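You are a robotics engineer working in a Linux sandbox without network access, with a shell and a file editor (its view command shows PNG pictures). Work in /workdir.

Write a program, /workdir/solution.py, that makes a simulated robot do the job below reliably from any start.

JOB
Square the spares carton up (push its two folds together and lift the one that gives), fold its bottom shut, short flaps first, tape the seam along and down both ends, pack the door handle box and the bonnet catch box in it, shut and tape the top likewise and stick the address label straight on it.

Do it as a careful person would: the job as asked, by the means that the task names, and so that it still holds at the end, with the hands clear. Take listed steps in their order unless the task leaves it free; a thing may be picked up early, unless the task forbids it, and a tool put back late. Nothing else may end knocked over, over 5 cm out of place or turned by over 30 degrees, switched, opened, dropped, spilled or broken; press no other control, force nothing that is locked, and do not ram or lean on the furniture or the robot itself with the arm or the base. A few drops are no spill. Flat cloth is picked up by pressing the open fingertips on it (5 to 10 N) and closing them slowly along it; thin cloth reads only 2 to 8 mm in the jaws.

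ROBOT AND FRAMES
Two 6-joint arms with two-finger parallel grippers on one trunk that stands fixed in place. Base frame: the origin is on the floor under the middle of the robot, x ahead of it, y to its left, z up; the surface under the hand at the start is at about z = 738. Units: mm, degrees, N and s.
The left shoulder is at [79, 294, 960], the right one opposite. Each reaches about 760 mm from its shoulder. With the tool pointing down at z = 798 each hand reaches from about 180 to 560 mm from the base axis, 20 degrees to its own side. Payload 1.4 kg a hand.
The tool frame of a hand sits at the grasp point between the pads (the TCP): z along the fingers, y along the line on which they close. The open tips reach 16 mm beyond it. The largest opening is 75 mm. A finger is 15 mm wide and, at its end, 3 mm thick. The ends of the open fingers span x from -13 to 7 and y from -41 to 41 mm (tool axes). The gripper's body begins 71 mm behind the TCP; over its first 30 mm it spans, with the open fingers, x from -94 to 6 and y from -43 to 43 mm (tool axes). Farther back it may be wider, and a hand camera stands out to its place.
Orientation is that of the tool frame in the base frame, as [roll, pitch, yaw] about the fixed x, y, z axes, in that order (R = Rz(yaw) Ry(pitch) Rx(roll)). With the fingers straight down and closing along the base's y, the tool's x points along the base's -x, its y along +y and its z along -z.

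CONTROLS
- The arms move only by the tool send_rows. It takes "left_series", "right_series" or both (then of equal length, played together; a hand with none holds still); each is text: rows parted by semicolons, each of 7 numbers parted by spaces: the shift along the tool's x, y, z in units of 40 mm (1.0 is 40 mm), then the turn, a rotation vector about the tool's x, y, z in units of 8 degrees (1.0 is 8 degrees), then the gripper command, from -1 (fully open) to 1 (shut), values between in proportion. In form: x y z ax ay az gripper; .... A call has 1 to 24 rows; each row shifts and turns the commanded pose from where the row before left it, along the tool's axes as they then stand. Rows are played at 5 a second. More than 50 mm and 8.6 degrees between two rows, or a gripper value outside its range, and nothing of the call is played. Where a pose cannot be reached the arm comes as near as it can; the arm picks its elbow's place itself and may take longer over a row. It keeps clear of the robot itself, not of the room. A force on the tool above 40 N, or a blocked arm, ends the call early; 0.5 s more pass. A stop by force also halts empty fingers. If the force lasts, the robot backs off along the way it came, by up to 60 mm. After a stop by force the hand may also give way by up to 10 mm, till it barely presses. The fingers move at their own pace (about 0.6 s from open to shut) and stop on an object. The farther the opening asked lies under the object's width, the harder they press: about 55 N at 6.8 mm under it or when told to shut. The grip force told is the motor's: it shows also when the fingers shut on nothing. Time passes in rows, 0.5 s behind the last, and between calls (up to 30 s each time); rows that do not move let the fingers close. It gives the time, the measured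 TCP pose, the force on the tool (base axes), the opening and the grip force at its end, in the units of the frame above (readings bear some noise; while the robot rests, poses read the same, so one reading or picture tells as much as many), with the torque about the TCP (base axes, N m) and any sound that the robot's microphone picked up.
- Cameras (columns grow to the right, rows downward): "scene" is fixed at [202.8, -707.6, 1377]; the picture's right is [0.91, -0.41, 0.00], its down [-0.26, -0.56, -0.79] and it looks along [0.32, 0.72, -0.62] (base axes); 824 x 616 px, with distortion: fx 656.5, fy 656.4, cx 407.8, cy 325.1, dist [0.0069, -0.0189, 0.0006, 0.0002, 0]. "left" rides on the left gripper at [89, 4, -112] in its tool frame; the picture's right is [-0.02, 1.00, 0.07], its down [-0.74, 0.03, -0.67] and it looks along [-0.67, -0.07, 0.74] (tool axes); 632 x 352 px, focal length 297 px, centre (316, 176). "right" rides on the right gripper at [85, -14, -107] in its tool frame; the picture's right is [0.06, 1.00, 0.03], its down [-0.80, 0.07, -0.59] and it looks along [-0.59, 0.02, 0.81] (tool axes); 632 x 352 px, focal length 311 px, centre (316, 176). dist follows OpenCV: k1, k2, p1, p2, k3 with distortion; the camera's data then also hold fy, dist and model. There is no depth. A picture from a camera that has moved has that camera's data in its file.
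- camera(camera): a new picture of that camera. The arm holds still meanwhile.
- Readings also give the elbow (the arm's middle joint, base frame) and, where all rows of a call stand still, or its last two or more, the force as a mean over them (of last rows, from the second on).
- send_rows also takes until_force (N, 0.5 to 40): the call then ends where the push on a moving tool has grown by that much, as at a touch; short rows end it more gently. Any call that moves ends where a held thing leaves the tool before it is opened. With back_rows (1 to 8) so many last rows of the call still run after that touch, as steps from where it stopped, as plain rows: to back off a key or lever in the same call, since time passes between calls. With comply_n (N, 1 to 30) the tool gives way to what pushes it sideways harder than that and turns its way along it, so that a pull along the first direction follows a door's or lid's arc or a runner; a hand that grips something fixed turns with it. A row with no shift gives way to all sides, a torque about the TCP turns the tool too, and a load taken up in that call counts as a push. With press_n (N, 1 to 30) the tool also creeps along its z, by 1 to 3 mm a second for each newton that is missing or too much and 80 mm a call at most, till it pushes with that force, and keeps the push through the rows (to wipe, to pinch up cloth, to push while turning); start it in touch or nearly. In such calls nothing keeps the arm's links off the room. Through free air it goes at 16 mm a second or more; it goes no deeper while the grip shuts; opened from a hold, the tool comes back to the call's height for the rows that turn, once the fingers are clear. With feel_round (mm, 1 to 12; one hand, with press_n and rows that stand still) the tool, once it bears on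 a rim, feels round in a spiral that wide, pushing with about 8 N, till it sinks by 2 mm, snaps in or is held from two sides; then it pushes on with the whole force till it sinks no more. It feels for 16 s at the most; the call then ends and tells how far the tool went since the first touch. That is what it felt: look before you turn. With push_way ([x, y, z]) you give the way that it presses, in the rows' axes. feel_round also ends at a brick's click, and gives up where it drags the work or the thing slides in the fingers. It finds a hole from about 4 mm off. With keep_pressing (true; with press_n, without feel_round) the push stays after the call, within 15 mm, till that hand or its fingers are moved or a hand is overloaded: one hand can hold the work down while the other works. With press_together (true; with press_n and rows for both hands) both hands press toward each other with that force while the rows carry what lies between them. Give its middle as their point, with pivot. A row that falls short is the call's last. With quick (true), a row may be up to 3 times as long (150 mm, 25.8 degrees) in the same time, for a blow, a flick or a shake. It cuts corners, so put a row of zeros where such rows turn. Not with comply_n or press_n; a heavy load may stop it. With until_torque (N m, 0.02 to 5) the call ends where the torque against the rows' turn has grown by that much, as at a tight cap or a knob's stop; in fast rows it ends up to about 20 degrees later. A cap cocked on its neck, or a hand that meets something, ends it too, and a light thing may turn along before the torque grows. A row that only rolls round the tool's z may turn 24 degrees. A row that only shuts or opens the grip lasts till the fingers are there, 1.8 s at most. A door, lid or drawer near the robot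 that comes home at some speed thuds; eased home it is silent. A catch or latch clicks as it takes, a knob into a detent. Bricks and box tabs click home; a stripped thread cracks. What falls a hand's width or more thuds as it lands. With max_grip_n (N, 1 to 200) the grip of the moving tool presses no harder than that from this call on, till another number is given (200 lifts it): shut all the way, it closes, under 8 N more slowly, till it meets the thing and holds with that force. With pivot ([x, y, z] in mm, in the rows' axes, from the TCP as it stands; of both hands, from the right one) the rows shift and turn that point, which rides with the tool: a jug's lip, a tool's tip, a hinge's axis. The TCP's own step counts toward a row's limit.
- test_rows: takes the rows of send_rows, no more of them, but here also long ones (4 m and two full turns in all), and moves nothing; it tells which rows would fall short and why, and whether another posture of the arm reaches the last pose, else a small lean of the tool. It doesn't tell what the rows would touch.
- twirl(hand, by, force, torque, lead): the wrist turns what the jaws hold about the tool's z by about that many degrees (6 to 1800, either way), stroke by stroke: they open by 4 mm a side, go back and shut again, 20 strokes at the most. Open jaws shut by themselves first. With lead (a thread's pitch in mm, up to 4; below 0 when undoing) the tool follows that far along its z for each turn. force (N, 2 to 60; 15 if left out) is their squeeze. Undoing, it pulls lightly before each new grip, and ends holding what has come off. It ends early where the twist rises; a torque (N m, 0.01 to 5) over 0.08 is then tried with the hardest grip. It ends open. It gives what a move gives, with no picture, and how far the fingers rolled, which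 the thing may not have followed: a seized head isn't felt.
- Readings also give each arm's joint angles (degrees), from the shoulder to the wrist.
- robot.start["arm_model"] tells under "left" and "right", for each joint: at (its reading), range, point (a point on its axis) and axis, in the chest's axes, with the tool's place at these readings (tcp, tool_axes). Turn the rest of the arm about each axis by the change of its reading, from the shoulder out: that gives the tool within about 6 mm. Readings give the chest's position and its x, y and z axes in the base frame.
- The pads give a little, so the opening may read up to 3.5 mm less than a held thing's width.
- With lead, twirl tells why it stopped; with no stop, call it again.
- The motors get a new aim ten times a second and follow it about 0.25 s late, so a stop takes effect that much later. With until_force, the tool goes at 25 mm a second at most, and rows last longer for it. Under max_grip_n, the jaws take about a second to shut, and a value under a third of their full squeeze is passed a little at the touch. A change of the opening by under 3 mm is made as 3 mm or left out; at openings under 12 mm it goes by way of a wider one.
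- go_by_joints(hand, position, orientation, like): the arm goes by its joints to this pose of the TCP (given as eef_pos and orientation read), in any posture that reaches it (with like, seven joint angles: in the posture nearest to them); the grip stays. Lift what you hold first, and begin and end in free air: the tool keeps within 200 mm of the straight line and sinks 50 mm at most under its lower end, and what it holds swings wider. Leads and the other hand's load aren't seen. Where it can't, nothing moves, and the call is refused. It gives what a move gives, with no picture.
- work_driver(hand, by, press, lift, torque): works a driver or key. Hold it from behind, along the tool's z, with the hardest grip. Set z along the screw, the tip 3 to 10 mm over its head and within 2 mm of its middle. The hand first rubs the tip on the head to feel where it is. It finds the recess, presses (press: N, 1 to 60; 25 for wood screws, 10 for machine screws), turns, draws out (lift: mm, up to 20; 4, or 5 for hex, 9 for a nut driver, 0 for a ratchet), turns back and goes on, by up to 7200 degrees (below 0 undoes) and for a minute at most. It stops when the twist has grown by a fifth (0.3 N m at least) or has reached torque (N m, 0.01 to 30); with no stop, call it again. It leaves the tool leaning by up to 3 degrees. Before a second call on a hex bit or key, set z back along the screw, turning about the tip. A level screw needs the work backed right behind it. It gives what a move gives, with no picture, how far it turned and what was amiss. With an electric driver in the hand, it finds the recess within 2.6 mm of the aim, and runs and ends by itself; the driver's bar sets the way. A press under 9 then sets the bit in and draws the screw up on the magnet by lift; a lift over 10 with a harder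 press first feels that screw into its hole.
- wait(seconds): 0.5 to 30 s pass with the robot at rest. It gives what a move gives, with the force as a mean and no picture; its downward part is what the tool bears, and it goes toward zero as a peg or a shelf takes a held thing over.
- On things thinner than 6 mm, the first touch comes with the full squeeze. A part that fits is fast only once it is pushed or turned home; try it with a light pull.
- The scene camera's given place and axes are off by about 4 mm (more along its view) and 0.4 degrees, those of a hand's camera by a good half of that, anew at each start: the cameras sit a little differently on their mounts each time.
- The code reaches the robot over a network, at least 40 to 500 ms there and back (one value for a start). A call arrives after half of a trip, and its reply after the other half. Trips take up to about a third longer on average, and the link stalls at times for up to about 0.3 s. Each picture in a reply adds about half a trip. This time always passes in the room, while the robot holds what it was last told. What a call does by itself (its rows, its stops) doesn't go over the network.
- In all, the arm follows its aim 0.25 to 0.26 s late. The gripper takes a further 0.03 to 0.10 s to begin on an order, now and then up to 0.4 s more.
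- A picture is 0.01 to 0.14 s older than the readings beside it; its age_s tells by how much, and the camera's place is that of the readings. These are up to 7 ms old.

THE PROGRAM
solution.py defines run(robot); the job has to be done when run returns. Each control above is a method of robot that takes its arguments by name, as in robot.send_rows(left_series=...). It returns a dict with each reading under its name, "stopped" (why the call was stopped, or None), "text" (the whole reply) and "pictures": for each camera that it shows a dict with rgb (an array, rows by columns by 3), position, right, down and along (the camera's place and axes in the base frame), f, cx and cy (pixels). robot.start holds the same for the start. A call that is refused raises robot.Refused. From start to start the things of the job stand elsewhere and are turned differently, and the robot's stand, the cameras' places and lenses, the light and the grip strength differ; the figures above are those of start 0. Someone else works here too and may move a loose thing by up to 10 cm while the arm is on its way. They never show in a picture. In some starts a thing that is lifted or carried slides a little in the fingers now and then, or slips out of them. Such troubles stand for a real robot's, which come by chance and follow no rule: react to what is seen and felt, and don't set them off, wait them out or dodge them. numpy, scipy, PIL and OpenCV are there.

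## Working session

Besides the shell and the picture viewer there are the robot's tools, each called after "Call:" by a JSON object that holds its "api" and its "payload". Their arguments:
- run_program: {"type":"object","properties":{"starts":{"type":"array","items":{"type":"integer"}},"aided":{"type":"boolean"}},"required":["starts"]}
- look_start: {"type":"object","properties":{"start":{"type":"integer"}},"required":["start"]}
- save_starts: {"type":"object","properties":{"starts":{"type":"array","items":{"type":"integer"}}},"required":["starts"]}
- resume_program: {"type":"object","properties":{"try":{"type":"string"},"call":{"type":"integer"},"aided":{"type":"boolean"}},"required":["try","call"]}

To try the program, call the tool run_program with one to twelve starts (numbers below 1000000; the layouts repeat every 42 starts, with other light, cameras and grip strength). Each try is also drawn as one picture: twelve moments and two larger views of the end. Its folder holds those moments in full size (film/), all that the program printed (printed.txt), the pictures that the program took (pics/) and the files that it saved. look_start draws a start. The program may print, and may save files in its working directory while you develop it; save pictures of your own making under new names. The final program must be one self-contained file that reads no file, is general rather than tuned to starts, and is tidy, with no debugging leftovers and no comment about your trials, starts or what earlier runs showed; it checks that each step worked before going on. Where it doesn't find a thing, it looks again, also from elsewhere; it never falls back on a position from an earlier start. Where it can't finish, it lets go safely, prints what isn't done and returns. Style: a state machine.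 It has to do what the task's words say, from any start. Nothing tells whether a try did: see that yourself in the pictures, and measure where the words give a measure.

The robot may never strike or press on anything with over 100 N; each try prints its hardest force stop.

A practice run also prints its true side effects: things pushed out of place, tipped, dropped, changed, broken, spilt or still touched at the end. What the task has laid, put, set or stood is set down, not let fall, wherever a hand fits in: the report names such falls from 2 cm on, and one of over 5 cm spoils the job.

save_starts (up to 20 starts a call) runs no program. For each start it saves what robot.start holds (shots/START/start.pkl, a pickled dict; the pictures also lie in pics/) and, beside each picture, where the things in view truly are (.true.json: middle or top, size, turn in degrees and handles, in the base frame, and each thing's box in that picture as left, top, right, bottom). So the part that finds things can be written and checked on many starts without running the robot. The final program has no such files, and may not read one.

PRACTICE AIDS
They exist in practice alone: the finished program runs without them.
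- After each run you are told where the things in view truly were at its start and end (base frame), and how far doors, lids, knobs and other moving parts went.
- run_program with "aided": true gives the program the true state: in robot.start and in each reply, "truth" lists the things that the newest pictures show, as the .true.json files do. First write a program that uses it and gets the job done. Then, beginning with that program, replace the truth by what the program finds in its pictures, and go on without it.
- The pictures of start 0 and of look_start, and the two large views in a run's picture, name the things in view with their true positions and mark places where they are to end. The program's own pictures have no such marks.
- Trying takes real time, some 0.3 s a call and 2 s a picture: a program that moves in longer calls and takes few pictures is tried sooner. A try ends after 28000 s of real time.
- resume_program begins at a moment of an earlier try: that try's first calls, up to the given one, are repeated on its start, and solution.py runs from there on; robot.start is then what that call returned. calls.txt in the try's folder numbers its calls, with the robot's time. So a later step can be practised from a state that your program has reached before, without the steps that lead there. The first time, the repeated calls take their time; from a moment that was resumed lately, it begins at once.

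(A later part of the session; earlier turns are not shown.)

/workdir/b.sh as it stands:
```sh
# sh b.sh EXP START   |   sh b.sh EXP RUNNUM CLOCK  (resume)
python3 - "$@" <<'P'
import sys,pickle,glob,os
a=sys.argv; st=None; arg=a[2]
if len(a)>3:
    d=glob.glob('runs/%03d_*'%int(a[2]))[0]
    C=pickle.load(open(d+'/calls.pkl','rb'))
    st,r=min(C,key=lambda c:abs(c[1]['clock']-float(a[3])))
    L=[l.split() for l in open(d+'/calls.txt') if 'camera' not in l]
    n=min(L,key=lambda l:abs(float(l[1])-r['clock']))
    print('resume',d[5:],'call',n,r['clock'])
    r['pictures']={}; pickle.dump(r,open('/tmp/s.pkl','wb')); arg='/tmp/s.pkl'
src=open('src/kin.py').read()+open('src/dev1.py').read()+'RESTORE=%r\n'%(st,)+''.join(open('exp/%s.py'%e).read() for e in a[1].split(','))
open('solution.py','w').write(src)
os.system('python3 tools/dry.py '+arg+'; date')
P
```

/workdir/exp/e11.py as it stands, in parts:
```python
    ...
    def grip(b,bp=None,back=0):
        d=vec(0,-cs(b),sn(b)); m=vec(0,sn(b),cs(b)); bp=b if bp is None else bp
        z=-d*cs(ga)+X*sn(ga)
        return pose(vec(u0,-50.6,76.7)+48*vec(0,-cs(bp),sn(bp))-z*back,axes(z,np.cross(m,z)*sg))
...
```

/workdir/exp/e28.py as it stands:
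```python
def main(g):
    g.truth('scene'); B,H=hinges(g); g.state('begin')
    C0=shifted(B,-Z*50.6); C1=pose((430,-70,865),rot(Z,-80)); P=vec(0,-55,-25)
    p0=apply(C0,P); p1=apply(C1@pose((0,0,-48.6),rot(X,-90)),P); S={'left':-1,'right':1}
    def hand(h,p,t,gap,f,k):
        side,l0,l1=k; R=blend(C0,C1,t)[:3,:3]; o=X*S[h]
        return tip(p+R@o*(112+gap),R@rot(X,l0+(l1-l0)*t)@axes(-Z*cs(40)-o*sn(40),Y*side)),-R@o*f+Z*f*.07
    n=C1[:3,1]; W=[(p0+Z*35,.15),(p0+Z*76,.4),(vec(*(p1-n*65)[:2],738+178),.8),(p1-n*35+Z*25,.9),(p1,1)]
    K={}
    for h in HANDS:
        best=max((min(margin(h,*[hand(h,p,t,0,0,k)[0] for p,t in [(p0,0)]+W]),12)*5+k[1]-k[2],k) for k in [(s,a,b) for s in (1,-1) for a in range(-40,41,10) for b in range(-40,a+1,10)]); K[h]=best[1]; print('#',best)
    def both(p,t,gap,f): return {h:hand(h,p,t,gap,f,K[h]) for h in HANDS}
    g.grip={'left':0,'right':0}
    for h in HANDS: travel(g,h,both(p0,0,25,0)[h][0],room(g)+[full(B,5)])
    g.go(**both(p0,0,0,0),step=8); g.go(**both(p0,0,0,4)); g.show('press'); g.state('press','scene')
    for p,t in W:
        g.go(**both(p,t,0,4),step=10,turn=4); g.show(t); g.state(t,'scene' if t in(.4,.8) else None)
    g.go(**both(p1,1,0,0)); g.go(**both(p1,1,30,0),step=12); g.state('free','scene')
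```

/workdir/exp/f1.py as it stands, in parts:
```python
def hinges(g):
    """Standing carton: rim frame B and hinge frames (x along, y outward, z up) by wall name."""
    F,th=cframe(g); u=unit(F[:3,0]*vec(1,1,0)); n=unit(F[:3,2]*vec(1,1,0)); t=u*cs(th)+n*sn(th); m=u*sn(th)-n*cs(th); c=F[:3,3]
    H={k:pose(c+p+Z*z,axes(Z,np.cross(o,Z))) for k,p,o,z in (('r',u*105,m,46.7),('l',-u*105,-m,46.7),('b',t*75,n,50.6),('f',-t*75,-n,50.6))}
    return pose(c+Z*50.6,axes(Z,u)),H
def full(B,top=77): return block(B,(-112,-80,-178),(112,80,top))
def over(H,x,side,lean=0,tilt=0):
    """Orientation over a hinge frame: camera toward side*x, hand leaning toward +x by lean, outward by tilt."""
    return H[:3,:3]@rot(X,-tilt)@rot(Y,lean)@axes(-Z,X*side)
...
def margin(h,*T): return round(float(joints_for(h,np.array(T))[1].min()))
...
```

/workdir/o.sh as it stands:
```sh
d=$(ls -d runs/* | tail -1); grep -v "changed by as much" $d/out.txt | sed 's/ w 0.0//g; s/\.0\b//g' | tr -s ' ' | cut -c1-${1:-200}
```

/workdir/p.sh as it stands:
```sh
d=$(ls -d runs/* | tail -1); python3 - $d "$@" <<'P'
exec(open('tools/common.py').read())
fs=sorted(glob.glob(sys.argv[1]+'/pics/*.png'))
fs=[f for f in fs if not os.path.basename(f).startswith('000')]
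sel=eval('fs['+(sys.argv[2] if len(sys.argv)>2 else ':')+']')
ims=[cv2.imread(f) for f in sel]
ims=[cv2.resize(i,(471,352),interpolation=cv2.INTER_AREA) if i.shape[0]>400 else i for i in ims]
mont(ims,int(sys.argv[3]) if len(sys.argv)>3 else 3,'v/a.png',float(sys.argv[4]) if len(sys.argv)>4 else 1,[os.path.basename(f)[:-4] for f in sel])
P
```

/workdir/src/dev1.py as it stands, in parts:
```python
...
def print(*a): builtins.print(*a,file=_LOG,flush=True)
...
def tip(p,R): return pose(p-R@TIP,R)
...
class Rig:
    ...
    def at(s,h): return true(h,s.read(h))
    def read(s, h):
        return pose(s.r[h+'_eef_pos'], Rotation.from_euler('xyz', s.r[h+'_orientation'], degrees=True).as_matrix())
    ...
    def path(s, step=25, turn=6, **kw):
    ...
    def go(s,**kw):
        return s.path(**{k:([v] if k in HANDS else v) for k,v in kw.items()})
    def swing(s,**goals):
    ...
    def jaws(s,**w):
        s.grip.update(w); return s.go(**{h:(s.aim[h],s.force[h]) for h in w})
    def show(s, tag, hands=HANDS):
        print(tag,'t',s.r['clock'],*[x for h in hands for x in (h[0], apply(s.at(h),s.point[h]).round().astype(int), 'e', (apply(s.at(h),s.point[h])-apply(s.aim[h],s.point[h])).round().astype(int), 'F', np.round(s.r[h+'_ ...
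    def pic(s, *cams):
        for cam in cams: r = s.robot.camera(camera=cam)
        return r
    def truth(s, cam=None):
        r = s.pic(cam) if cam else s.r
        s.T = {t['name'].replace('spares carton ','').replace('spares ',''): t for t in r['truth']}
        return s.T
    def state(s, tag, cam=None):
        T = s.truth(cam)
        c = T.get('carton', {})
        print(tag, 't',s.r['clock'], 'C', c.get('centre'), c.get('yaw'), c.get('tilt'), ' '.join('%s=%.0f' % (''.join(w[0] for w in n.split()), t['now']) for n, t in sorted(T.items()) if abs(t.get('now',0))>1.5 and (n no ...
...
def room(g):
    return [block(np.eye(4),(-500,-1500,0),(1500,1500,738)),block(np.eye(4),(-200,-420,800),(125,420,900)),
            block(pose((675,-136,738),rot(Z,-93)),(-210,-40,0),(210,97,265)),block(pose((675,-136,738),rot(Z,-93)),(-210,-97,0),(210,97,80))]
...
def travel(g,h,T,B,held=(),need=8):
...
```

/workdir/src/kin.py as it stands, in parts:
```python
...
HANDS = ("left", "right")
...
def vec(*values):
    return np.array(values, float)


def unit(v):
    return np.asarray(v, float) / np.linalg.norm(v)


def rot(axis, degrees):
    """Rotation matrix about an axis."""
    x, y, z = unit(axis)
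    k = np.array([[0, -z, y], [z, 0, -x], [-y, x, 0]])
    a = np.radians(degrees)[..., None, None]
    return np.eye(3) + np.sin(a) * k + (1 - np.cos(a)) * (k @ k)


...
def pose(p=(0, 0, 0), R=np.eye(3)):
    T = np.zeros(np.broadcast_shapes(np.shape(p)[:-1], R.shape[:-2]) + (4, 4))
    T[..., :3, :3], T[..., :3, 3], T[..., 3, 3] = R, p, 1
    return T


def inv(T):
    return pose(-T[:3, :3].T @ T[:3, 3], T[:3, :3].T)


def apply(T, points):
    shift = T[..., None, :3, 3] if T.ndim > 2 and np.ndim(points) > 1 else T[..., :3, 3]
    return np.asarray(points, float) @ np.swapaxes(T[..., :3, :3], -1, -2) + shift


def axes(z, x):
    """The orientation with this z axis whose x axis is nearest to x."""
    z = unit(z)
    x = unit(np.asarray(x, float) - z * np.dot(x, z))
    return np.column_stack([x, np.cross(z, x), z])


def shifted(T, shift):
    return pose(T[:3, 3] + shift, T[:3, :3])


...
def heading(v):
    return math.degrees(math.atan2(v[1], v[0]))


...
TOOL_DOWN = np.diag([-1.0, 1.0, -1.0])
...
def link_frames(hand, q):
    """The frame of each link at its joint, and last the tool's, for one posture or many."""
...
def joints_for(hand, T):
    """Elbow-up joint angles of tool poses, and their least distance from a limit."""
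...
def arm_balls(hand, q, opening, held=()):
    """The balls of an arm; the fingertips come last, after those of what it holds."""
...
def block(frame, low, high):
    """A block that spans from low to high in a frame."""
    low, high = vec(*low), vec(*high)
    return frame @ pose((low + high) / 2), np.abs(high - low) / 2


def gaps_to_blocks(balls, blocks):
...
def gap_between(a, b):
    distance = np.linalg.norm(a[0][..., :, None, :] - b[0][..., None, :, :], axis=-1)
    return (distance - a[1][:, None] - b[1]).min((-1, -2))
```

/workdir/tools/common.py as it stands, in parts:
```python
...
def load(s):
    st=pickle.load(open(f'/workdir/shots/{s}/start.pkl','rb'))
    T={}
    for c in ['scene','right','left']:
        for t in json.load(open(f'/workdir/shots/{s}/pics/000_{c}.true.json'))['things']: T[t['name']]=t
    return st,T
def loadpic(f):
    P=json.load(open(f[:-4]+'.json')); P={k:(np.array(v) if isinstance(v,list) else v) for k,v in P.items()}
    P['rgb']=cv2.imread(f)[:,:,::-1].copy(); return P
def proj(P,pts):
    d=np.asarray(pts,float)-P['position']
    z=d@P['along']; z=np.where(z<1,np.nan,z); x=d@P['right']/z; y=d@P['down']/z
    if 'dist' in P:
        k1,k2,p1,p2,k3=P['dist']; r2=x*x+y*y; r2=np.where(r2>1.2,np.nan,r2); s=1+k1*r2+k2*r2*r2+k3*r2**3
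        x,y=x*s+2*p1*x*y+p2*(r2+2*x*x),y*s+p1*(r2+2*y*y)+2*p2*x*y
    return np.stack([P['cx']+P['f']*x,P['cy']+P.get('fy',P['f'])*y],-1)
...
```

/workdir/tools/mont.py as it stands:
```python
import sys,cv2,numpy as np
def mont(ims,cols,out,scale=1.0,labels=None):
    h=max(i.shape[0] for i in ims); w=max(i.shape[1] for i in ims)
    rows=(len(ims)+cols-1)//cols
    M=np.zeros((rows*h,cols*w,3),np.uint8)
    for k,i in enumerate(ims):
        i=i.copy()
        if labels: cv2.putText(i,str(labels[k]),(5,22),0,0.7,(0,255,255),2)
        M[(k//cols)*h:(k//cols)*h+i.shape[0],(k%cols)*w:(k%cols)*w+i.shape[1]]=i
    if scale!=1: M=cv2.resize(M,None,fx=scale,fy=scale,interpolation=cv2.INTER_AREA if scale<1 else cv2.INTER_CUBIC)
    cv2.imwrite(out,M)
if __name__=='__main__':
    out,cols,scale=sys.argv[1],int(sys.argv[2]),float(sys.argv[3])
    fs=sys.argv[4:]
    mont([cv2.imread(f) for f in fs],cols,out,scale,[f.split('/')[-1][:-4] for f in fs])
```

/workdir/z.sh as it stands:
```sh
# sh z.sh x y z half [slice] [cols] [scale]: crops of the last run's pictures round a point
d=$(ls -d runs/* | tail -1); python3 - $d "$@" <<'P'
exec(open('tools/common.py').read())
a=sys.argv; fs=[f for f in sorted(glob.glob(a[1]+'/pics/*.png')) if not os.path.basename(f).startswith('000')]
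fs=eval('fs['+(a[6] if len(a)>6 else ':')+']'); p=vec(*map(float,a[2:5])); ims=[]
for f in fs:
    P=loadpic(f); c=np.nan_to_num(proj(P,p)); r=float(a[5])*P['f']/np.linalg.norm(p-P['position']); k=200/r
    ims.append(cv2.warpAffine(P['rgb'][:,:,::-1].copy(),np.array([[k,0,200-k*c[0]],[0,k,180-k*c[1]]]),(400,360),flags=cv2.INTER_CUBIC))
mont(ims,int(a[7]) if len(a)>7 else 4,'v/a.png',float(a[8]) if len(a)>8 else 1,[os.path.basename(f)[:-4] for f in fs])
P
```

```bash
cd /workdir && sh o.sh 90
```

```text
begin t 317.2 C [333, -118, 865] -43 90 bbf=90 fbf=90 ftf=2 lbf=90 lw=88 rbf=90
# (140, (-1, 40, -40))
# (100, (-1, 40, 0))
 ! left hand out of reach, approached as far as the arm can: row 15 (row 15: the arm would
 ! left hand out of reach, approached as far as the arm can: row 2 (row 2: the arm would m
press t 330.2 l [316 -67 917] e [ 49 -40 77] F [-1 4 13] r [ 440 -188 838] e [ 8 -9 -2] F 
press t 330.2 C [288, -197, 861] -42 89 bbf=90 fbf=90 ftf=19 lbf=90 lw=88 rbf=90
0.15 t 331.8 l [314 -55 922] e [ 39 -35 47] F [ 1 -1 6] r [ 424 -190 874] e [-1 -3 -1] F [
0.15 t 331.8 C [275, -186, 868] -45 90 bbf=90 fbf=90 ftf=10 lbf=90 lw=88 rbf=90
0.4 t 333.6 l [316 -18 920] e [26 -9 4] F [-1 0 0] r [ 405 -193 921] e [-5 5 5] F [ 2 -2 0
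0.4 t 333.6 C [236, -158, 864] -60 90 bbf=90 fbf=90 ftf=8 lbf=90 lw=88 rbf=90
0.8 t 336.1 l [324 20 906] e [ 17 -2 -10] F [-1 0 0] r [ 375 -187 922] e [0 5 6] F [ 0 -1 
0.8 t 336.1 C [242, -156, 864] -58 90 bbf=90 fbf=90 ftf=8 lbf=90 lw=88 rbf=90
0.9 t 337.9 l [355 28 880] e [ 10 -1 -16] F [-1 0 0] r [ 391 -182 915] e [-6 7 19] F [-2 0
0.9 t 337.9 C [248, -154, 865] -57 90 bbf=90 fbf=90 ftf=8 lbf=90 lw=88 rbf=90
1 t 339.7 l [390 36 850] e [ 4 0 -22] F [-1 0 1] r [ 415 -168 914] e [-10 17 42] F [-2 -1 
1 t 339.7 C [268, -141, 874] -57 95 bbf=90 fbf=90 ftf=8 lbf=90 lw=88 rbf=90
free t 342.1 C [282, -175, 887] -57 90 bbf=90 fbf=90 ftf=8 lbf=90 lw=88 rbf=90
```

```bash
cd /workdir && sh o.sh 330 | sed -n 4p; cat >> src/dev1.py <<'E'
import itertools
def choose(h,make,grids,blocks,opening=0,cost=lambda *k:0,other=None,held=(),skip=4):
    K=list(itertools.product(*grids)); T=np.array([[w[0] if isinstance(w,tuple) else w for w in make(*k)] for k in K])
    q,m=joints_for(h,T); b=arm_balls(h,q,opening,held); c=gaps_to_blocks(b,blocks)[...,:-skip].min(-1)
    if other is not None: c=np.minimum(c,gap_between(b,other)-15)
    m,c=m.min(-1),c.min(-1); s=np.minimum(m,12)*4+np.minimum(c,10)*4-np.array([cost(*k) for k in K]); i=s.argmax()
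    print('# choose',h,K[i],'margin %.0f clear %.0f'%(m[i],c[i])); return K[i]
E
python3 - <<'E'
s=open('/workdir/exp/e28.py').read()
a=s.index("        best=max"); b=s.index("    def both")
s=s[:a]+"        K[h]=choose(h,lambda *k:[hand(h,p,t,gap,0,k) for p,t in [(p0,0)]+W for gap in (0,25)],[(1,-1),range(-40,41,10),range(-40,41,10)],room(g),cost=lambda s,a,b:(b-a)*.3)\n"+s[b:]
open('/workdir/exp/e28.py','w').write(s)
E
sh b.sh f1,f2,f3,e28 35 317.2
```

```text
 ! left hand out of reach, approached as far as the arm can: row 15 (row 15: the arm would meet the robot's body; short by 7 mm and 4 degrees)
dry ok 19 calls
# choose left (-1, 0, -40) margin 17 clear 19
# choose right (-1, 40, 10) margin 14 clear 18

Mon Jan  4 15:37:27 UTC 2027
resume 035_start13 call ['179', '317.2', 's', 'send_rows'] 317.2
```

Call:
{"api": "resume_program", "payload": {"try": "035_start13", "call": 179, "aided": true}}

```text
start 13: the program ran to its end; ended at 345 s after 19 calls; force stops 0; side effects: parcel is still touched; picture: runs/037_start13/film.png
truly, at the start (base frame, mm): spares carton middle [394.0, -155.0, 740.0], turned -100.0 degrees; door handle box middle [347.0, 103.0, 755.0], turned -130.0 degrees; spares carton inside top [350.0, -148.0, 817.0], turned -100.0 degrees; bonnet catch box middle [358.0, 258.0, 756.0], turned 29.0 degrees; address label middle [545.0, 205.0, 814.0], turned -101.0 degrees; spares carton left bottom flap middle [316.0, -111.0, 747.0], turned to 0.0 degrees (shut 90.0, open 0.0); spares carton front bottom flap middle [307.0, -140.0, 740.0], turned to 0.0 degrees (shut 90.0, open 0.0); label feeder middle [571.0, 199.0, 776.0], turned -101.0 degrees; spares carton left wall middle [399.0, -126.0, 747.0], turned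 to 2.0 degrees (shut 90.0, open 0.0); spares carton back bottom flap middle [281.0, -288.0, 749.0], turned to 0.0 degrees (shut 90.0, open 0.0); spares carton right bottom flap middle [280.0, -318.0, 743.0], turned to -0.0 degrees (shut 90.0, open 0.0); spares carton back wall middle [368.0, -303.0, 749.0], turned to 178.0 degrees (shut 90.0, open 0.0); spares carton left top flap middle [483.0, -140.0, 747.0], turned to 0.0 degrees (shut 90.0, open 0.0); spares carton front top flap middle [482.0, -171.0, 740.0], turned to 0.0 degrees (shut 90.0, open 0.0); spares carton right wall middle [363.0, -333.0, 743.0], turned to 2.0 degrees (shut 90.0, open 0.0); spares carton back top flap middle [456.0, -318.0, 749.0], turned to 0.0 degrees (shut 90.0, open 0.0)
truly, at the end (base frame, mm): spares carton middle [386.0, -123.0, 915.0], turned -63.0 degrees; door handle box middle [344.0, 106.0, 755.0], turned -134.0 degrees; bonnet catch box middle [358.0, 258.0, 756.0], turned 29.0 degrees; spares carton right wall middle [426.0, -202.0, 815.0], turned to 87.6 degrees (shut 90.0, open 0.0); spares carton left bottom flap middle [390.0, -29.0, 857.0], turned to 89.9 degrees (shut 90.0, open 0.0); spares carton left wall middle [332.0, -17.0, 864.0], turned to 87.6 degrees (shut 90.0, open 0.0); spares carton right bottom flap middle [451.0, -148.0, 823.0], turned to 89.9 degrees (shut 90.0, open 0.0); spares carton right top flap middle [351.0, -241.0, 815.0], turned to 0.0 degrees (shut 90.0, open 0.0); spares carton front bottom flap middle [427.0, -92.0, 878.0], turned to 90.2 degrees (shut 90.0, open 0.0); spares carton front top flap middle [307.0, -163.0, 914.0], turned to 1.5 degrees (shut 90.0, open 0.0); spares carton back bottom flap middle [421.0, -81.0, 801.0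], turned to 90.3 degrees (shut 90.0, open 0.0); spares carton back wall middle [372.0, -97.0, 764.0], turned to 92.4 degrees (shut 90.0, open 0.0); spares carton back top flap middle [293.0, -137.0, 765.0], turned to 0.6 degrees (shut 90.0, open 0.0); label feeder middle [571.0, 199.0, 776.0], turned -101.0 degrees; leaflet middle [674.0, -136.0, 871.0], turned -93.0 degrees; blue tape gun middle [477.0, -528.0, 767.0], turned 43.0 degrees
truly, parts that move: spares carton left bottom flap turns from 90 (shut) to 0 (open) degrees: 0 at the start, 0 to 90.3 on the way, 89.9 at the end; spares carton front bottom flap turns from 90 (shut) to 0 (open) degrees: 0 at the start, 0 to 90.2 on the way, 90.2 at the end; spares carton left wall turns from 90 (shut) to 0 (open) degrees: 2 at the start, 2 to 87.6 on the way, 87.6 at the end; spares carton back bottom flap turns from 90 (shut) to 0 (open) degrees: 0 at the start, 0 to 90.3 on the way, 90.3 at the end; spares carton right bottom flap turns from 90 (shut) to 0 (open) degrees: -0 at the start, -0 to 90.1 on the way, 89.9 at the end; spares carton back wall turns from 90 (shut) to 0 (open) degrees: 178 at the start, 92.4 to 178 on the way, 92.4 at the end; spares carton left top flap turns from 90 (shut) to 0 (open) degrees: 0 at the start, 0 to 0.7 on the way, 0.7 at the end; spares carton front top flap turns from 90 (shut) to 0 (open) degrees: 0 at the start, 0 to 1.6 on the way, 1.5 at the end
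```

```bash
cd /workdir && sh o.sh 90
```

```text
begin t 317.2 C [333, -118, 865] -43 90 bbf=90 fbf=90 ftf=2 lbf=90 lw=88 rbf=90
# choose left (-1, 0, -40) margin 17 clear 19
# choose right (-1, 40, 10) margin 14 clear 18
press t 332.4 l [271 -30 843] e [ 3 -2 3] F [-3 2 0] r [ 428 -178 838] e [-5 1 -2] F [ 3 -
press t 332.4 C [339, -123, 865] -41 90 bbf=90 fbf=90 lbf=90 lw=88 rbf=90
0.15 t 334 l [278 -21 875] e [ 2 -1 0] F [-2 1 -1] r [ 421 -184 873] e [-4 3 -2] F [ 2 -3 
0.15 t 334 C [343, -114, 903] -46 106 bbf=90 fbf=90 lbf=90 lw=88 rbf=90
0.4 t 335.6 l [292 -10 915] e [ 2 -1 -1] F [-3 3 0] r [ 407 -195 914] e [-3 3 -2] F [ 1 -3
0.4 t 335.6 C [375, -92, 906] -60 127 bbf=90 fbf=90 lbf=90 lw=88 rbf=90
0.8 t 337.6 l [313 12 923] e [ 6 -9 7] F [-1 0 0] r [ 365 -180 922] e [-10 13 6] F [0 0 0]
0.8 t 337.6 C [364, -90, 894] -65 180 bbf=90 fbf=90 lbf=90 lw=88 rbf=90
0.9 t 339.4 l [347 20 904] e [ 3 -8 7] F [-2 0 1] r [ 389 -175 904] e [-9 15 8] F [ 1 -1 0
0.9 t 339.4 C [364, -90, 894] -65 180 bbf=90 fbf=90 lbf=90 lw=88 rbf=90
1 t 341.2 l [387 24 879] e [ 1 -11 8] F [-2 0 0] r [ 412 -165 895] e [-12 20 23] F [-1 -1 
1 t 341.2 C [368, -88, 894] -63 180 bbf=90 fbf=90 lbf=90 lw=88 rbf=90
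free t 343.6 C [386, -123, 915] -63 167 bbf=90 fbf=90 lbf=90 lw=88 rbf=90
```

```bash
cd /workdir && python3 - <<'E'
exec(open('tools/common.py').read())
fs=sorted(glob.glob('runs/037_start13/film/*')); print([os.path.basename(f) for f in fs])
C=pickle.load(open('runs/037_start13/calls.pkl','rb'))
for st,r in C[4:]:
    T={t['name'].replace('spares carton ',''):t for t in r['truth']}
    out=[]
    for n in ('left wall','right wall'):
        if n in T: out+=[T[n].get('centre'),T[n]['axis']]
    print(r['clock'],*out,r.get('heard'))
E
sh z.sh 380 -80 860 220 1: 4
```

```text
['00_316s.png', '01_317s.png', '02_317s.png', '03_333s.png', '04_333s.png', '05_336s.png', '06_336s.png', '07_338s.png', '08_338s.png', '09_344s.png', '10_344s.png', '11_345s.png']
331.1 [310.0, 6.0, 865.0] [0.0, 0.0, 1.0] [469.0, -137.0, 865.0] [0.0, 0.0, 1.0] None
332.4 [311.0, 4.0, 865.0] [0.0, 0.0, 1.0] [472.0, -137.0, 865.0] [0.0, 0.0, 1.0] None
334.0 [325.0, 12.0, 882.0] [0.2, 0.19, 0.96] [472.0, -142.0, 881.0] [0.2, 0.19, 0.96] None
335.6 [280.0, -25.0, 857.0] [0.65, 0.4, -0.64] [387.0, -210.0, 850.0] [0.65, 0.4, -0.64] None
337.6 [319.0, 4.0, 817.0] [0.9, 0.43, 0.0] [411.0, -189.0, 817.0] [0.9, 0.43, 0.0] None
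339.4 [319.0, 4.0, 817.0] [0.9, 0.43, 0.0] [411.0, -189.0, 817.0] [0.9, 0.43, 0.0] None
341.2 [321.0, 4.0, 817.0] [0.89, 0.46, 0.0] [418.0, -186.0, 817.0] [0.89, 0.46, 0.0] None
342.4 [321.0, 4.0, 817.0] [0.89, 0.46, 0.0] [418.0, -186.0, 817.0] [0.89, 0.46, 0.0] None
343.6 [332.0, -17.0, 864.0] [0.89, 0.46, 0.0] [426.0, -202.0, 815.0] [0.89, 0.46, 0.0] None
344.9 [332.0, -17.0, 864.0] [0.89, 0.46, 0.0] [426.0, -202.0, 815.0] [0.89, 0.46, 0.0] None
```

View /workdir/v/a.png

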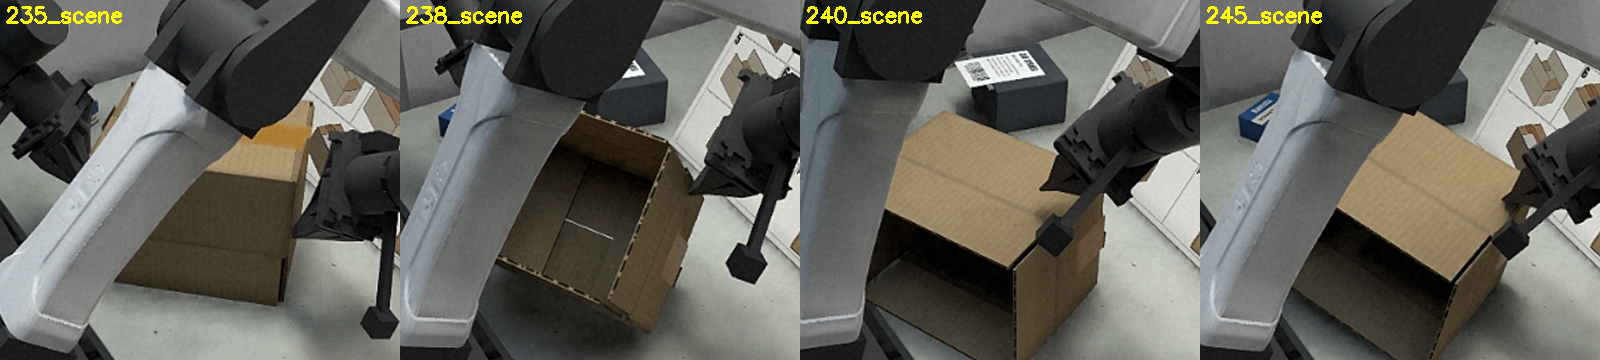

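```bash
cd /workdir && cat > exp/e28.py <<'E'

def main(g):
    g.truth('scene'); B,H=hinges(g); g.state('begin'); K={'left':'l','right':'r'}; n=B[:3,1]; S={'left':-1,'right':1}
    def hand(h,dn,z,gap,f,k):
        F=H[K[h]]; side,lean,tilt=k
        return tip(apply(F,vec(S[h]*18,6+gap,0))+n*dn+Z*(z-173.7),over(F,0,side,lean,tilt)),-B[:3,0]*S[h]*f+Z*f*.04
    W=[(10,105),(10,118),(0,128),(-10,140),(-40,142),(-70,140),(-70,128),(-40,124),(-10,112),(20,96),(30,88)]
    C={h:choose(h,lambda *k:[hand(h,*w,gap,0,k) for w in [(0,91)]+W for gap in (0,25)],[(1,-1),(-35,-25,-15,15,25,35),(35,45)],room(g)+[block(B,(-108,-200,-178),(108,200,100))],cost=lambda s,a,b:abs(abs(a)-25)*.3) for h in HANDS}
    def both(*w): return {h:hand(h,*w,C[h]) for h in HANDS}
    g.grip={'left':0,'right':0}
    for h in HANDS: travel(g,h,both(0,91,25,0)[h][0],room(g)+[full(B,5)])
    g.go(**both(0,91,0,0),step=8); g.go(**both(0,91,0,9)); g.show('press'); g.state('press','scene')
    for i,w in enumerate(W):
        g.go(**both(*w,0,9),step=8); g.show(w); T=g.truth('scene' if i in(3,5,10) else None); print([round(heading([t['axis'][2],t['axis']@n])) for k,t in T.items() if 'wall' in k][:1])
    g.go(**both(*w,0,0)); g.go(**both(*w,30,0),step=12); g.state('free','scene')
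E
sh b.sh f1,f2,f3,e28 35 317.2
```

```text
dry ok 25 calls
# choose left (1, 25, 45) margin 17 clear 18
# choose right (1, 35, 35) margin 33 clear 3

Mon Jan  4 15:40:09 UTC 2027
resume 035_start13 call ['179', '317.2', 's', 'send_rows'] 317.2
```

Call:
{"api": "resume_program", "payload": {"try": "035_start13", "call": 179, "aided": true}}

```text
start 13: the program ran to its end; ended at 352 s after 25 calls; force stops 0; side effects: none; picture: runs/038_start13/film.png
truly, at the start (base frame, mm): spares carton middle [394.0, -155.0, 740.0], turned -100.0 degrees; door handle box middle [347.0, 103.0, 755.0], turned -130.0 degrees; spares carton inside top [350.0, -148.0, 817.0], turned -100.0 degrees; bonnet catch box middle [358.0, 258.0, 756.0], turned 29.0 degrees; address label middle [545.0, 205.0, 814.0], turned -101.0 degrees; spares carton left bottom flap middle [316.0, -111.0, 747.0], turned to 0.0 degrees (shut 90.0, open 0.0); spares carton front bottom flap middle [307.0, -140.0, 740.0], turned to 0.0 degrees (shut 90.0, open 0.0); label feeder middle [571.0, 199.0, 776.0], turned -101.0 degrees; spares carton left wall middle [399.0, -126.0, 747.0], turned to 2.0 degrees (shut 90.0, open 0.0); spares carton back bottom flap middle [281.0, -288.0, 749.0], turned to 0.0 degrees (shut 90.0, open 0.0); spares carton right bottom flap middle [280.0, -318.0, 743.0], turned to -0.0 degrees (shut 90.0, open 0.0); spares carton back wall middle [368.0, -303.0, 749.0], turned to 178.0 degrees (shut 90.0, open 0.0); spares carton left top flap middle [483.0, -140.0, 747.0], turned to 0.0 degrees (shut 90.0, open 0.0); spares carton front top flap middle [482.0, -171.0, 740.0], turned to 0.0 degrees (shut 90.0, open 0.0); spares carton right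 wall middle [363.0, -333.0, 743.0], turned to 2.0 degrees (shut 90.0, open 0.0); spares carton back top flap middle [456.0, -318.0, 749.0], turned to 0.0 degrees (shut 90.0, open 0.0)
truly, at the end (base frame, mm): spares carton middle [453.0, -19.0, 791.0], turned -53.0 degrees; door handle box middle [342.0, 94.0, 755.0], turned -139.0 degrees; bonnet catch box middle [358.0, 258.0, 756.0], turned 29.0 degrees; spares carton right top flap middle [457.0, -153.0, 876.0], turned to 0.0 degrees (shut 90.0, open 0.0); spares carton left wall middle [329.0, 18.0, 791.0], turned to 87.4 degrees (shut 90.0, open 0.0); spares carton right wall middle [457.0, -153.0, 791.0], turned to 87.4 degrees (shut 90.0, open 0.0); spares carton left top flap middle [329.0, 18.0, 876.0], turned to 0.7 degrees (shut 90.0, open 0.0); spares carton right bottom flap middle [433.0, -124.0, 744.0], turned to 90.0 degrees (shut 90.0, open 0.0); spares carton left bottom flap middle [353.0, -12.0, 744.0], turned to 90.0 degrees (shut 90.0, open 0.0); spares carton front top flap middle [452.0, -19.0, 880.0], turned to 1.1 degrees (shut 90.0, open 0.0); spares carton back top flap middle [334.0, -116.0, 880.0], turned to 0.7 degrees (shut 90.0, open 0.0); leaflet middle [674.0, -136.0, 871.0], turned -93.0 degrees; spares carton front bottom flap middle [422.0, -42.0, 740.0], turned to 90.2 degrees (shut 90.0, open 0.0); spares carton back wall middle [334.0, -116.0, 791.0], turned to 92.6 degrees (shut 90.0, open 0.0); spares carton back bottom flap middle [364.0, -93.0, 740.0], turned to 90.3 degrees (shut 90.0, open 0.0); blue tape gun middle [477.0, -528.0, 767.0], turned 43.0 degrees
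truly, parts that move: spares carton left bottom flap turns from 90 (shut) to 0 (open) degrees: 0 at the start, 0 to 90.3 on the way, 90 at the end; spares carton front bottom flap turns from 90 (shut) to 0 (open) degrees: 0 at the start, 0 to 90.2 on the way, 90.2 at the end; spares carton left wall turns from 90 (shut) to 0 (open) degrees: 2 at the start, 2 to 87.5 on the way, 87.4 at the end; spares carton back bottom flap turns from 90 (shut) to 0 (open) degrees: 0 at the start, 0 to 90.3 on the way, 90.3 at the end; spares carton right bottom flap turns from 90 (shut) to 0 (open) degrees: -0 at the start, -0 to 90.1 on the way, 90 at the end; spares carton back wall turns from 90 (shut) to 0 (open) degrees: 178 at the start, 92.5 to 178 on the way, 92.6 at the end; spares carton left top flap turns from 90 (shut) to 0 (open) degrees: 0 at the start, 0 to 0.7 on the way, 0.7 at the end; spares carton front top flap turns from 90 (shut) to 0 (open) degrees: 0 at the start, 0 to 1.6 on the way, 1.1 at the end
```

```bash
cd /workdir && sh o.sh 100; sh z.sh 380 -80 860 220 1: 5 .8
```

```text
begin t 317.2 C [333, -118, 865] -43 90 bbf=90 fbf=90 ftf=2 lbf=90 lw=88 rbf=90
# choose left (1, 25, 45) margin 17 clear 18
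# choose right (1, 35, 35) margin 33 clear 3
press t 334.1 l [298 3 828] e [ 5 4 -1] F [-7 9 0] r [ 453 -151 827] e [-3 0 -2] F [ 6 -8 1]
press t 334.1 C [337, -120, 865] -43 90 bbf=90 fbf=90 lbf=90 lw=88 rbf=90
(10, 105) t 335.4 l [306 15 838] e [ 6 8 -5] F [-5 5 0] r [ 456 -144 839] e [-7 0 -4] F [ 4 -6 -1]
[7]
(10, 118) t 336.4 l [306 14 850] e [ 6 7 -6] F [-5 7 -1] r [ 455 -144 851] e [-8 -1 -5] F [ 6 -7 0]
[14]
(0, 128) t 337.4 l [301 10 859] e [ 8 10 -7] F [-5 7 -1] r [ 449 -150 862] e [-7 1 -4] F [ 5 -6 -2]
[23]
(-10, 140) t 338.4 l [295 2 871] e [ 9 10 -7] F [-5 7 -1] r [ 443 -158 875] e [-7 1 -3] F [ 5 -6 0]
[41]
(-40, 142) t 339.9 l [275 -19 874] e [ 9 11 -6] F [-5 8 0] r [ 421 -181 876] e [-9 0 -4] F [ 5 -7 0]
[-176]
(-70, 140) t 341.3 l [255 -42 873] e [ 9 10 -5] F [-4 7 1] r [ 400 -204 873] e [-9 -1 -5] F [ 6 -6 0
[170]
(-70, 128) t 342.5 l [256 -44 863] e [10 8 -3] F [-5 7 0] r [ 402 -205 864] e [-7 -2 -2] F [ 6 -6 -1
[169]
(-40, 124) t 343.9 l [274 -22 857] e [ 8 8 -5] F [-5 6 0] r [ 421 -182 860] e [-8 -2 -2] F [ 5 -6 0]
[168]
(-10, 112) t 345.5 l [294 -2 848] e [ 8 6 -2] F [-6 8 1] r [ 443 -161 848] e [-7 -2 -2] F [ 6 -7 -1]
[173]
(20, 96) t 347.1 l [315 15 838] e [8 1 4] F [-7 9 4] r [ 467 -141 832] e [-3 -4 -2] F [ 5 -7 1]
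[180]
(30, 88) t 348.1 l [321 16 838] e [ 8 -5 12] F [-8 8 3] r [ 479 -135 832] e [ 2 -6 6] F [ 6 -8 1]
[180]
free t 351 C [453, -19, 791] -53 90 bbf=90 fbf=90 lbf=90 lw=87 rbf=90
```

View /workdir/v/a.png

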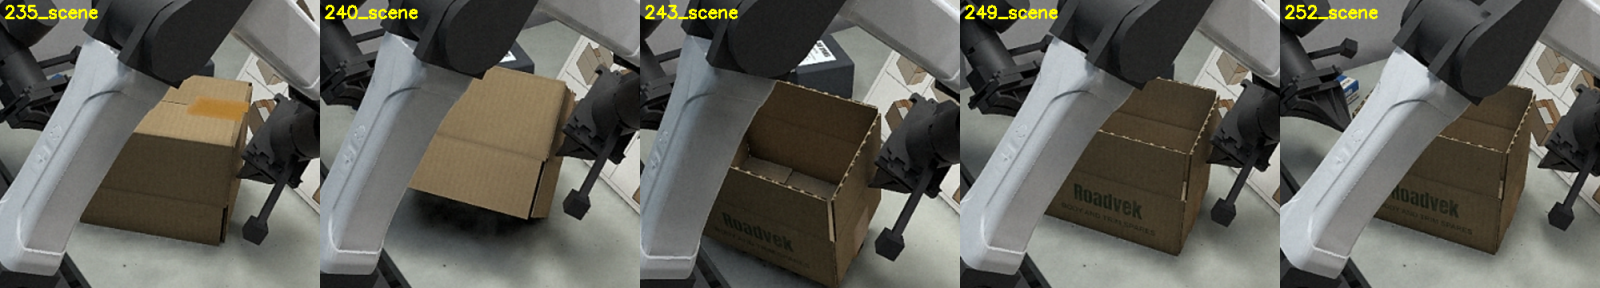

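```bash
cd /workdir
python3 - <<'E'
s=open('/workdir/exp/f1.py').read()
s=s.replace("n=unit(F[:3,2]*vec(1,1,0)); t=u","n=np.cross(Z,u); th=th if n@F[:3,2]>0 else 180-th; t=u")
open('/workdir/exp/f1.py','w').write(s)
E
cat > exp/e29.py <<'E'

def shell(B): return [block(B,(-108,s*75,-104),(108,s*78.4,77)) for s in (1,-1)]+[block(B,(s*105,-78,-104),(s*108.4,78,73)) for s in (1,-1)]
def settle(g,h,T):
    g.go(**{h:T},step=12); e=T[:3,3]-g.at(h)[:3,3]; g.go(**{h:shifted(T,e)}); return e
def main(g):
    h='left'; g.go(**{k:shifted(g.aim[k],Z*110) for k in HANDS})
    g.swing(right=pose((350,-380,1020),rot(Y,-25)@TOOL_DOWN))
    for name,sg,d in (('door handle box',1,((342,94,755),-139,(130,45,36))),('bonnet catch box',-1,((358,258,756),29,(85,52,38)))):
        T=g.truth('scene'); B,H=hinges(g); t=T.get(name); c,yaw,size=(t['centre'],t['yaw'],t['size']) if t else d; print(c,yaw,size)
        def G(s): return pose((0,0,size[2]/2-7),axes(-Z,X*s))
        F=pose(c,rot(Z,yaw)); g.grip[h]=size[1]+16
        s,=choose(h,lambda s:[F@G(s),shifted(F@G(s),Z*50)],[(1,-1)],room(g)+[full(B)],g.grip[h])
        travel(g,h,shifted(F@G(s),Z*50),room(g)+[full(B)]); g.pic(h); settle(g,h,F@G(s)); g.grip[h]=0; g.go(left=g.aim[h],max_grip_n=15); g.jaws(left=0); print('w',g.r['left_width'],g.r['left_force'])
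        g.go(left=shifted(g.aim[h],Z*60),step=10); g.show('lift',[h]); g.pic(h)
        def P(x,y,z,pitch,lean): return B@pose((x,sg*y,z-97.4+size[2]-7),rot(X,sg*lean)@rot(Y,-pitch)@TOOL_DOWN)
        W=[P(-10,0,215,32,0),P(-10,0,150,22,0),P(-10,0,95,14,0),P(8,10,62,8,6),P(10,25,35,6,14),P(10,36,10,5,20)]
        print('#',[margin(h,w) for w in W])
        travel(g,h,W[0],room(g)+[full(B)],held=[(x,0,11,28) for x in (-45,0,45)])
        for w in W[1:]: g.go(left=w,step=7); g.show('in',[h]); g.state('')
        g.pic('scene',h); g.jaws(left=size[1]+10)
        for w in W[-2::-1]: g.go(left=w,step=7); g.show('out',[h])
        g.state('',h); print(g.T.get(name))
E
sh b.sh f1,f2,f3,e29 38 351
```

```text
# choose left (1,) margin 44 clear 2
# [39, 35, 31, 7, 4, 5]
# choose left (-1,) margin 46 clear 45
# [39, 35, 31, 4, -2, -4]

[('main', 448, "for w in W[1:]: g.go(left=w,step=7); g.show('in',["), ('go', 234, 'return s.path(**{k:([v] if k in HANDS else v) for '), ('path', 228, 'out[h].append((link_frames(h,s.command(h,T,F))[-1]')] AssertionError(('left', array([381.1, -88.3, 812.6]), array([-46.6,  74.2,  24.9,  75.8, -13. ,   5.3]), np.float64(-0.5595315315383687)))
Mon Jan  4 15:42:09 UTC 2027
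resume 038_start13 call ['202', '351.0', 's', 'send_rows'] 351.0
```

```bash
cd /workdir && sed -i 's/P(8,10,62,8,6),P(10,25,35,6,14),P(10,36,10,5,20)/P(12,10,62,10,6),P(14,25,35,9,14),P(14,36,14,9,20)/' exp/e29.py && sh b.sh f1,f2,f3,e29 38 351
```

```text
dry ok 55 calls
# choose left (1,) margin 44 clear 2
# [39, 35, 31, 12, 13, 18]
# choose left (-1,) margin 46 clear 45
# [39, 35, 31, 8, 7, 9]

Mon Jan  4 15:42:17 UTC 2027
resume 038_start13 call ['202', '351.0', 's', 'send_rows'] 351.0
```

Call:
{"api": "resume_program", "payload": {"try": "038_start13", "call": 202, "aided": true}}

```text
start 13: the program crashed; ended at 429 s after 44 calls; force stops 0; side effects: none; picture: runs/039_start13/film.png
truly, at the start (base frame, mm): spares carton middle [394.0, -155.0, 740.0], turned -100.0 degrees; door handle box middle [347.0, 103.0, 755.0], turned -130.0 degrees; spares carton inside top [350.0, -148.0, 817.0], turned -100.0 degrees; bonnet catch box middle [358.0, 258.0, 756.0], turned 29.0 degrees; address label middle [545.0, 205.0, 814.0], turned -101.0 degrees; spares carton left bottom flap middle [316.0, -111.0, 747.0], turned to 0.0 degrees (shut 90.0, open 0.0); spares carton front bottom flap middle [307.0, -140.0, 740.0], turned to 0.0 degrees (shut 90.0, open 0.0); label feeder middle [571.0, 199.0, 776.0], turned -101.0 degrees; spares carton left wall middle [399.0, -126.0, 747.0], turned to 2.0 degrees (shut 90.0, open 0.0); spares carton back bottom flap middle [281.0, -288.0, 749.0], turned to 0.0 degrees (shut 90.0, open 0.0); spares carton right bottom flap middle [280.0, -318.0, 743.0], turned to -0.0 degrees (shut 90.0, open 0.0); spares carton back wall middle [368.0, -303.0, 749.0], turned to 178.0 degrees (shut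 90.0, open 0.0); spares carton left top flap middle [483.0, -140.0, 747.0], turned to 0.0 degrees (shut 90.0, open 0.0); spares carton front top flap middle [482.0, -171.0, 740.0], turned to 0.0 degrees (shut 90.0, open 0.0); spares carton right wall middle [363.0, -333.0, 743.0], turned to 2.0 degrees (shut 90.0, open 0.0); spares carton back top flap middle [456.0, -318.0, 749.0], turned to 0.0 degrees (shut 90.0, open 0.0)
truly, at the end (base frame, mm): spares carton middle [464.0, -23.0, 791.0], turned -58.0 degrees; door handle box middle [343.0, 92.0, 755.0], turned -139.0 degrees; bonnet catch box middle [357.0, 259.0, 756.0], turned 29.0 degrees; address label middle [545.0, 205.0, 814.0], turned -101.0 degrees; spares carton back wall middle [337.0, -110.0, 791.0], turned to 92.6 degrees (shut 90.0, open 0.0); spares carton back top flap middle [337.0, -110.0, 880.0], turned to 0.7 degrees (shut 90.0, open 0.0); spares carton front top flap middle [463.0, -24.0, 880.0], turned to 1.0 degrees (shut 90.0, open 0.0); spares carton right wall middle [457.0, -158.0, 791.0], turned to 87.4 degrees (shut 90.0, open 0.0); spares carton right top flap middle [457.0, -157.0, 876.0], turned to 0.0 degrees (shut 90.0, open 0.0); spares carton right bottom flap middle [435.0, -126.0, 744.0], turned to 90.0 degrees (shut 90.0, open 0.0); spares carton left wall middle [344.0, 24.0, 791.0], turned to 87.4 degrees (shut 90.0, open 0.0); spares carton left top flap middle [343.0, 24.0, 876.0], turned to -1.5 degrees (shut 90.0, open 0.0); leaflet middle [674.0, -136.0, 871.0], turned -93.0 degrees; blue tape gun middle [477.0, -528.0, 767.0], turned 43.0 degrees; label feeder middle [571.0, 199.0, 776.0], turned -101.0 degrees
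truly, parts that move: spares carton left bottom flap turns from 90 (shut) to 0 (open) degrees: 0 at the start, 0 to 90.3 on the way, 90 at the end; spares carton front bottom flap turns from 90 (shut) to 0 (open) degrees: 0 at the start, 0 to 90.2 on the way, 90.2 at the end; spares carton left wall turns from 90 (shut) to 0 (open) degrees: 2 at the start, 2 to 87.5 on the way, 87.4 at the end; spares carton back bottom flap turns from 90 (shut) to 0 (open) degrees: 0 at the start, 0 to 90.3 on the way, 90.3 at the end; spares carton right bottom flap turns from 90 (shut) to 0 (open) degrees: -0 at the start, -0 to 90.1 on the way, 90 at the end; spares carton back wall turns from 90 (shut) to 0 (open) degrees: 178 at the start, 92.5 to 178 on the way, 92.6 at the end; spares carton left top flap turns from 90 (shut) to 0 (open) degrees: 0 at the start, -1.7 to 1.1 on the way, -1.5 at the end; spares carton front top flap turns from 90 (shut) to 0 (open) degrees: 0 at the start, 0 to 1.6 on the way, 1 at the end
Traceback (most recent call last):
  File "solution.py", line 300, in run
    try: main(g)
         ~~~~^^^
  File "solution.py", line 448, in main
    for w in W[1:]: g.go(left=w,step=7); g.show('in',[h]); g.state('')
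                    ~~~~^^^^^^^^^^^^^^^
  File "solution.py", line 234, in go
    return s.path(**{k:([v] if k in HANDS else v) for k,v in kw.items()})
           ~~~~~~^^^^^^^^^^^^^^^^^^^^^^^^^^^^^^^^^^^^^^^^^^^^^^^^^^^^^^^^
  File "solution.py", line 228, in path
    out[h].append((link_frames(h,s.command(h,T,F))[-1],T,F))
                                 ~~~~~~~~~^^^^^^^
  File "solution.py", line 210, in command
    q,m=joints_for(h,T); assert m>-0.5,(h,T[:3,3],q,m)
                                ^^^^^^
AssertionError: ('left', array([386.6, -91.9, 807.2]), array([-46. ,  75. ,  24.6,  74.3, -15.4,  10.1]), np.float64(-0.7056633829866996))
```

```bash
cd /workdir && sh o.sh 150 | sed 's/bbf=90 //; s/fbf=90 //; s/lbf=90 //; s/ rbf=90//'; sh p.sh 1: 4 .65
```

```text
[342, 94, 755] -139 [121, 42, 33]
# choose left (1,) margin 44 clear 2
w 38.7 [-2.2, 3.4, 26.9]
lift t 373.4 l [343 99 784] e [ 0 1 -3] F [0 0 0]
# [39, 35, 31, 12, 13, 18]
in t 381.9 l [393 -66 906] e [0 0 0] F [-2 2 -1]
 t 381.9 C [468, -28, 791] -58 90 lw=87
in t 384.1 l [392 -65 851] e [1 0 1] F [-2 2 -1]
 t 384.1 C [468, -28, 791] -58 90 lw=87
in t 385.9 l [414 -75 817] e [1 0 0] F [-2 2 0]
 t 385.9 C [468, -28, 791] -58 90 lw=87
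in t 387.6 l [428 -64 795] e [1 1 5] F [ 1 -2 0]
 t 387.6 C [464, -24, 791] -58 90 ltf=-2 lw=87
in t 388.9 l [438 -58 770] e [1 1 0] F [-1 1 0]
 t 388.9 C [464, -24, 791] -58 90 lw=87
out t 391.8 l [428 -66 789] e [ 0 0 -1] F [ 0 -1 0]
out t 393.6 l [413 -75 812] e [ 0 0 -5] F [ 0 1 -1]
out t 395.4 l [391 -65 847] e [ 0 0 -4] F [ 2 -2 0]
out t 397.6 l [392 -67 902] e [-1 0 -4] F [ 1 -1 0]
out t 400.3 l [394 -68 969] e [ 0 1 -4] F [ 2 -1 1]
 t 400.3 C [464, -23, 791] -58 90 lw=87
{'name': 'door handle box', 'centre': [343, 92, 755], 'size': [121, 42, 33], 'yaw': -139, 'tilt': 0, 'foot_top_z': [738, 772]}
[358, 258, 756] 29 [79, 48, 35]
# choose left (-1,) margin 46 clear 45
w 46.5 [0.5, -0.2, 28.9]
lift t 416 l [359 261 787] e [ 0 2 -4] F [2 0 0]
# [37, 33, 29, 3, -1, 0]
in t 423.4 l [402 -65 909] e [2 0 1] F [-2 2 -1]
 t 423.4 C [464, -23, 791] -58 90 lw=87
in t 425.6 l [400 -64 854] e [1 0 2] F [-1 0 0]
 t 425.6 C [464, -23, 791] -58 90 lw=87
in t 427.6 l [402 -87 818] e [ 2 1 -1] F [ 1 -2 0]
 t 427.6 C [464, -23, 791] -58 90 lw=87
```

View /workdir/v/a.png

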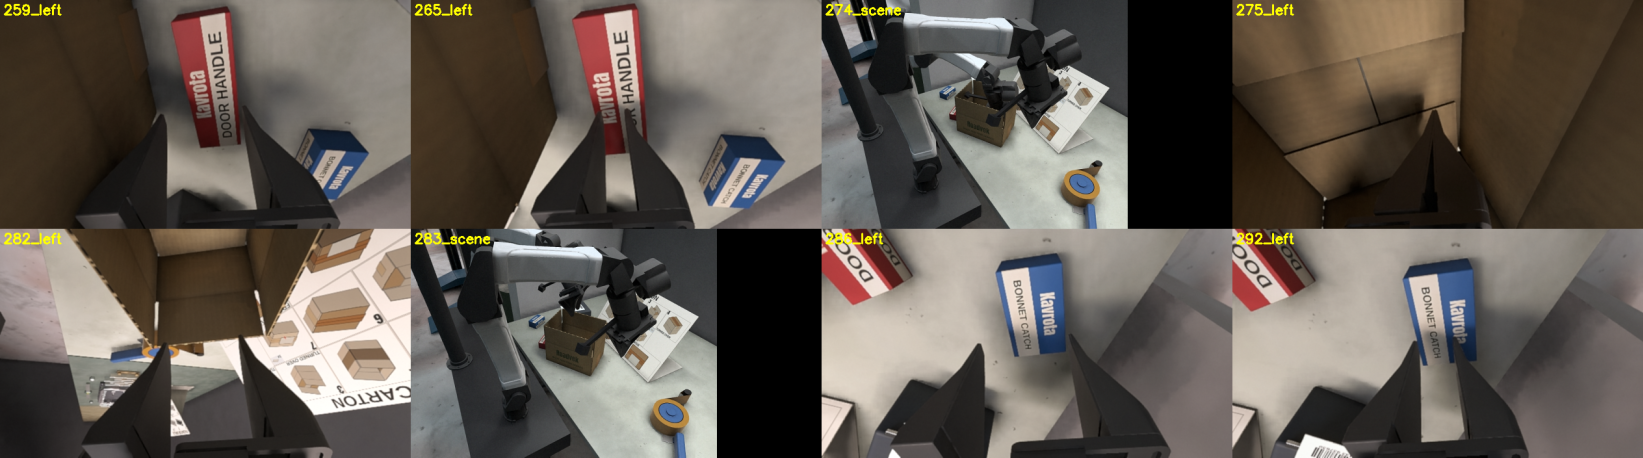

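```bash
cd /workdir && cat > /tmp/q.py <<'E'
exec(open('/workdir/tools/common.py').read())
OFF=vec(.57,.32,.2,2.35,1.1,-4.4)
C=pickle.load(open('runs/039_start13/calls.pkl','rb')); L={int(l.split()[0]):float(l.split()[1]) for l in open('runs/039_start13/calls.txt')}
def tool(r,h='left'): return pose(r[h+'_eef_pos'],Rotation.from_euler('xyz',r[h+'_orientation'],degrees=True).as_matrix())
ims=[]
for f,c,yaw,size in (('259',(342,94,755),-139,(121,42,33)),('286',(358,258,756),29,(79,48,35))):
    P=loadpic('runs/039_start13/pics/%s_left.png'%f)
    i=min(range(len(C)),key=lambda i:np.linalg.norm(apply(inv(tool(C[i][1])),P['position'])-(82,6,-108))); A=tool(C[i][1]); print(apply(inv(A),P['position']))
    for st,r in C[i:i+4]:
        T=link_frames('left',joints_for('left',tool(r))[0]+OFF)[-1]; print(r['clock'],r['left_width'],apply(inv(np.array(st['aim']['left'])),T[:3,3]),r['left_force'])
    T=link_frames('left',joints_for('left',A)[0]+OFF)[-1]; D=A@inv(T); im=cv2.resize(P['rgb'][:,:,::-1].copy(),None,fx=2,fy=2)
    for p in proj(P,np.vstack([apply(D@pose(c,rot(Z,yaw)),[(a*size[0]/2,b*size[1]/2,size[2]/2) for a in(1,-1) for b in(1,-1)]),apply(A,[(x,s*C[i][1]['left_width']/2,16) for s in(1,-1) for x in (7,)])])): cv2.circle(im,tuple((p*2).astype(int)),4,(0,255,0),1)
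    ims.append(im[:520,400:900])
cv2.imwrite('v/a.png',np.hstack(ims))
E
python3 /tmp/q.py
```

```text
[  83.    11.1 -108.5]
362.6 57.7 [1.6 1.1 1.2] [-2.2, 1.2, -0.8]
364.3 58.0 [  0.4  -1.5 -21.4] [0.1, 1.4, 12.5]
365.1 58.0 [  1.8  -4.1 -41. ] [-0.6, 2.7, 25.3]
370.7 38.7 [  1.9   3.  -39.9] [-0.7, 3.4, 27.6]
[  83.6   10.9 -108.5]
404.8 64.2 [-1.3  0.   3. ] [1.9, 0.1, -0.1]
406.5 64.2 [ -1.4  -0.3 -19.9] [-1.5, 0.2, 16.4]
407.3 64.2 [ -2.9  -0.6 -38.1] [-1.3, 0.3, 28.6]
412.9 46.5 [ -2.    6.  -37.4] [-0.4, 0.8, 29.2]
```

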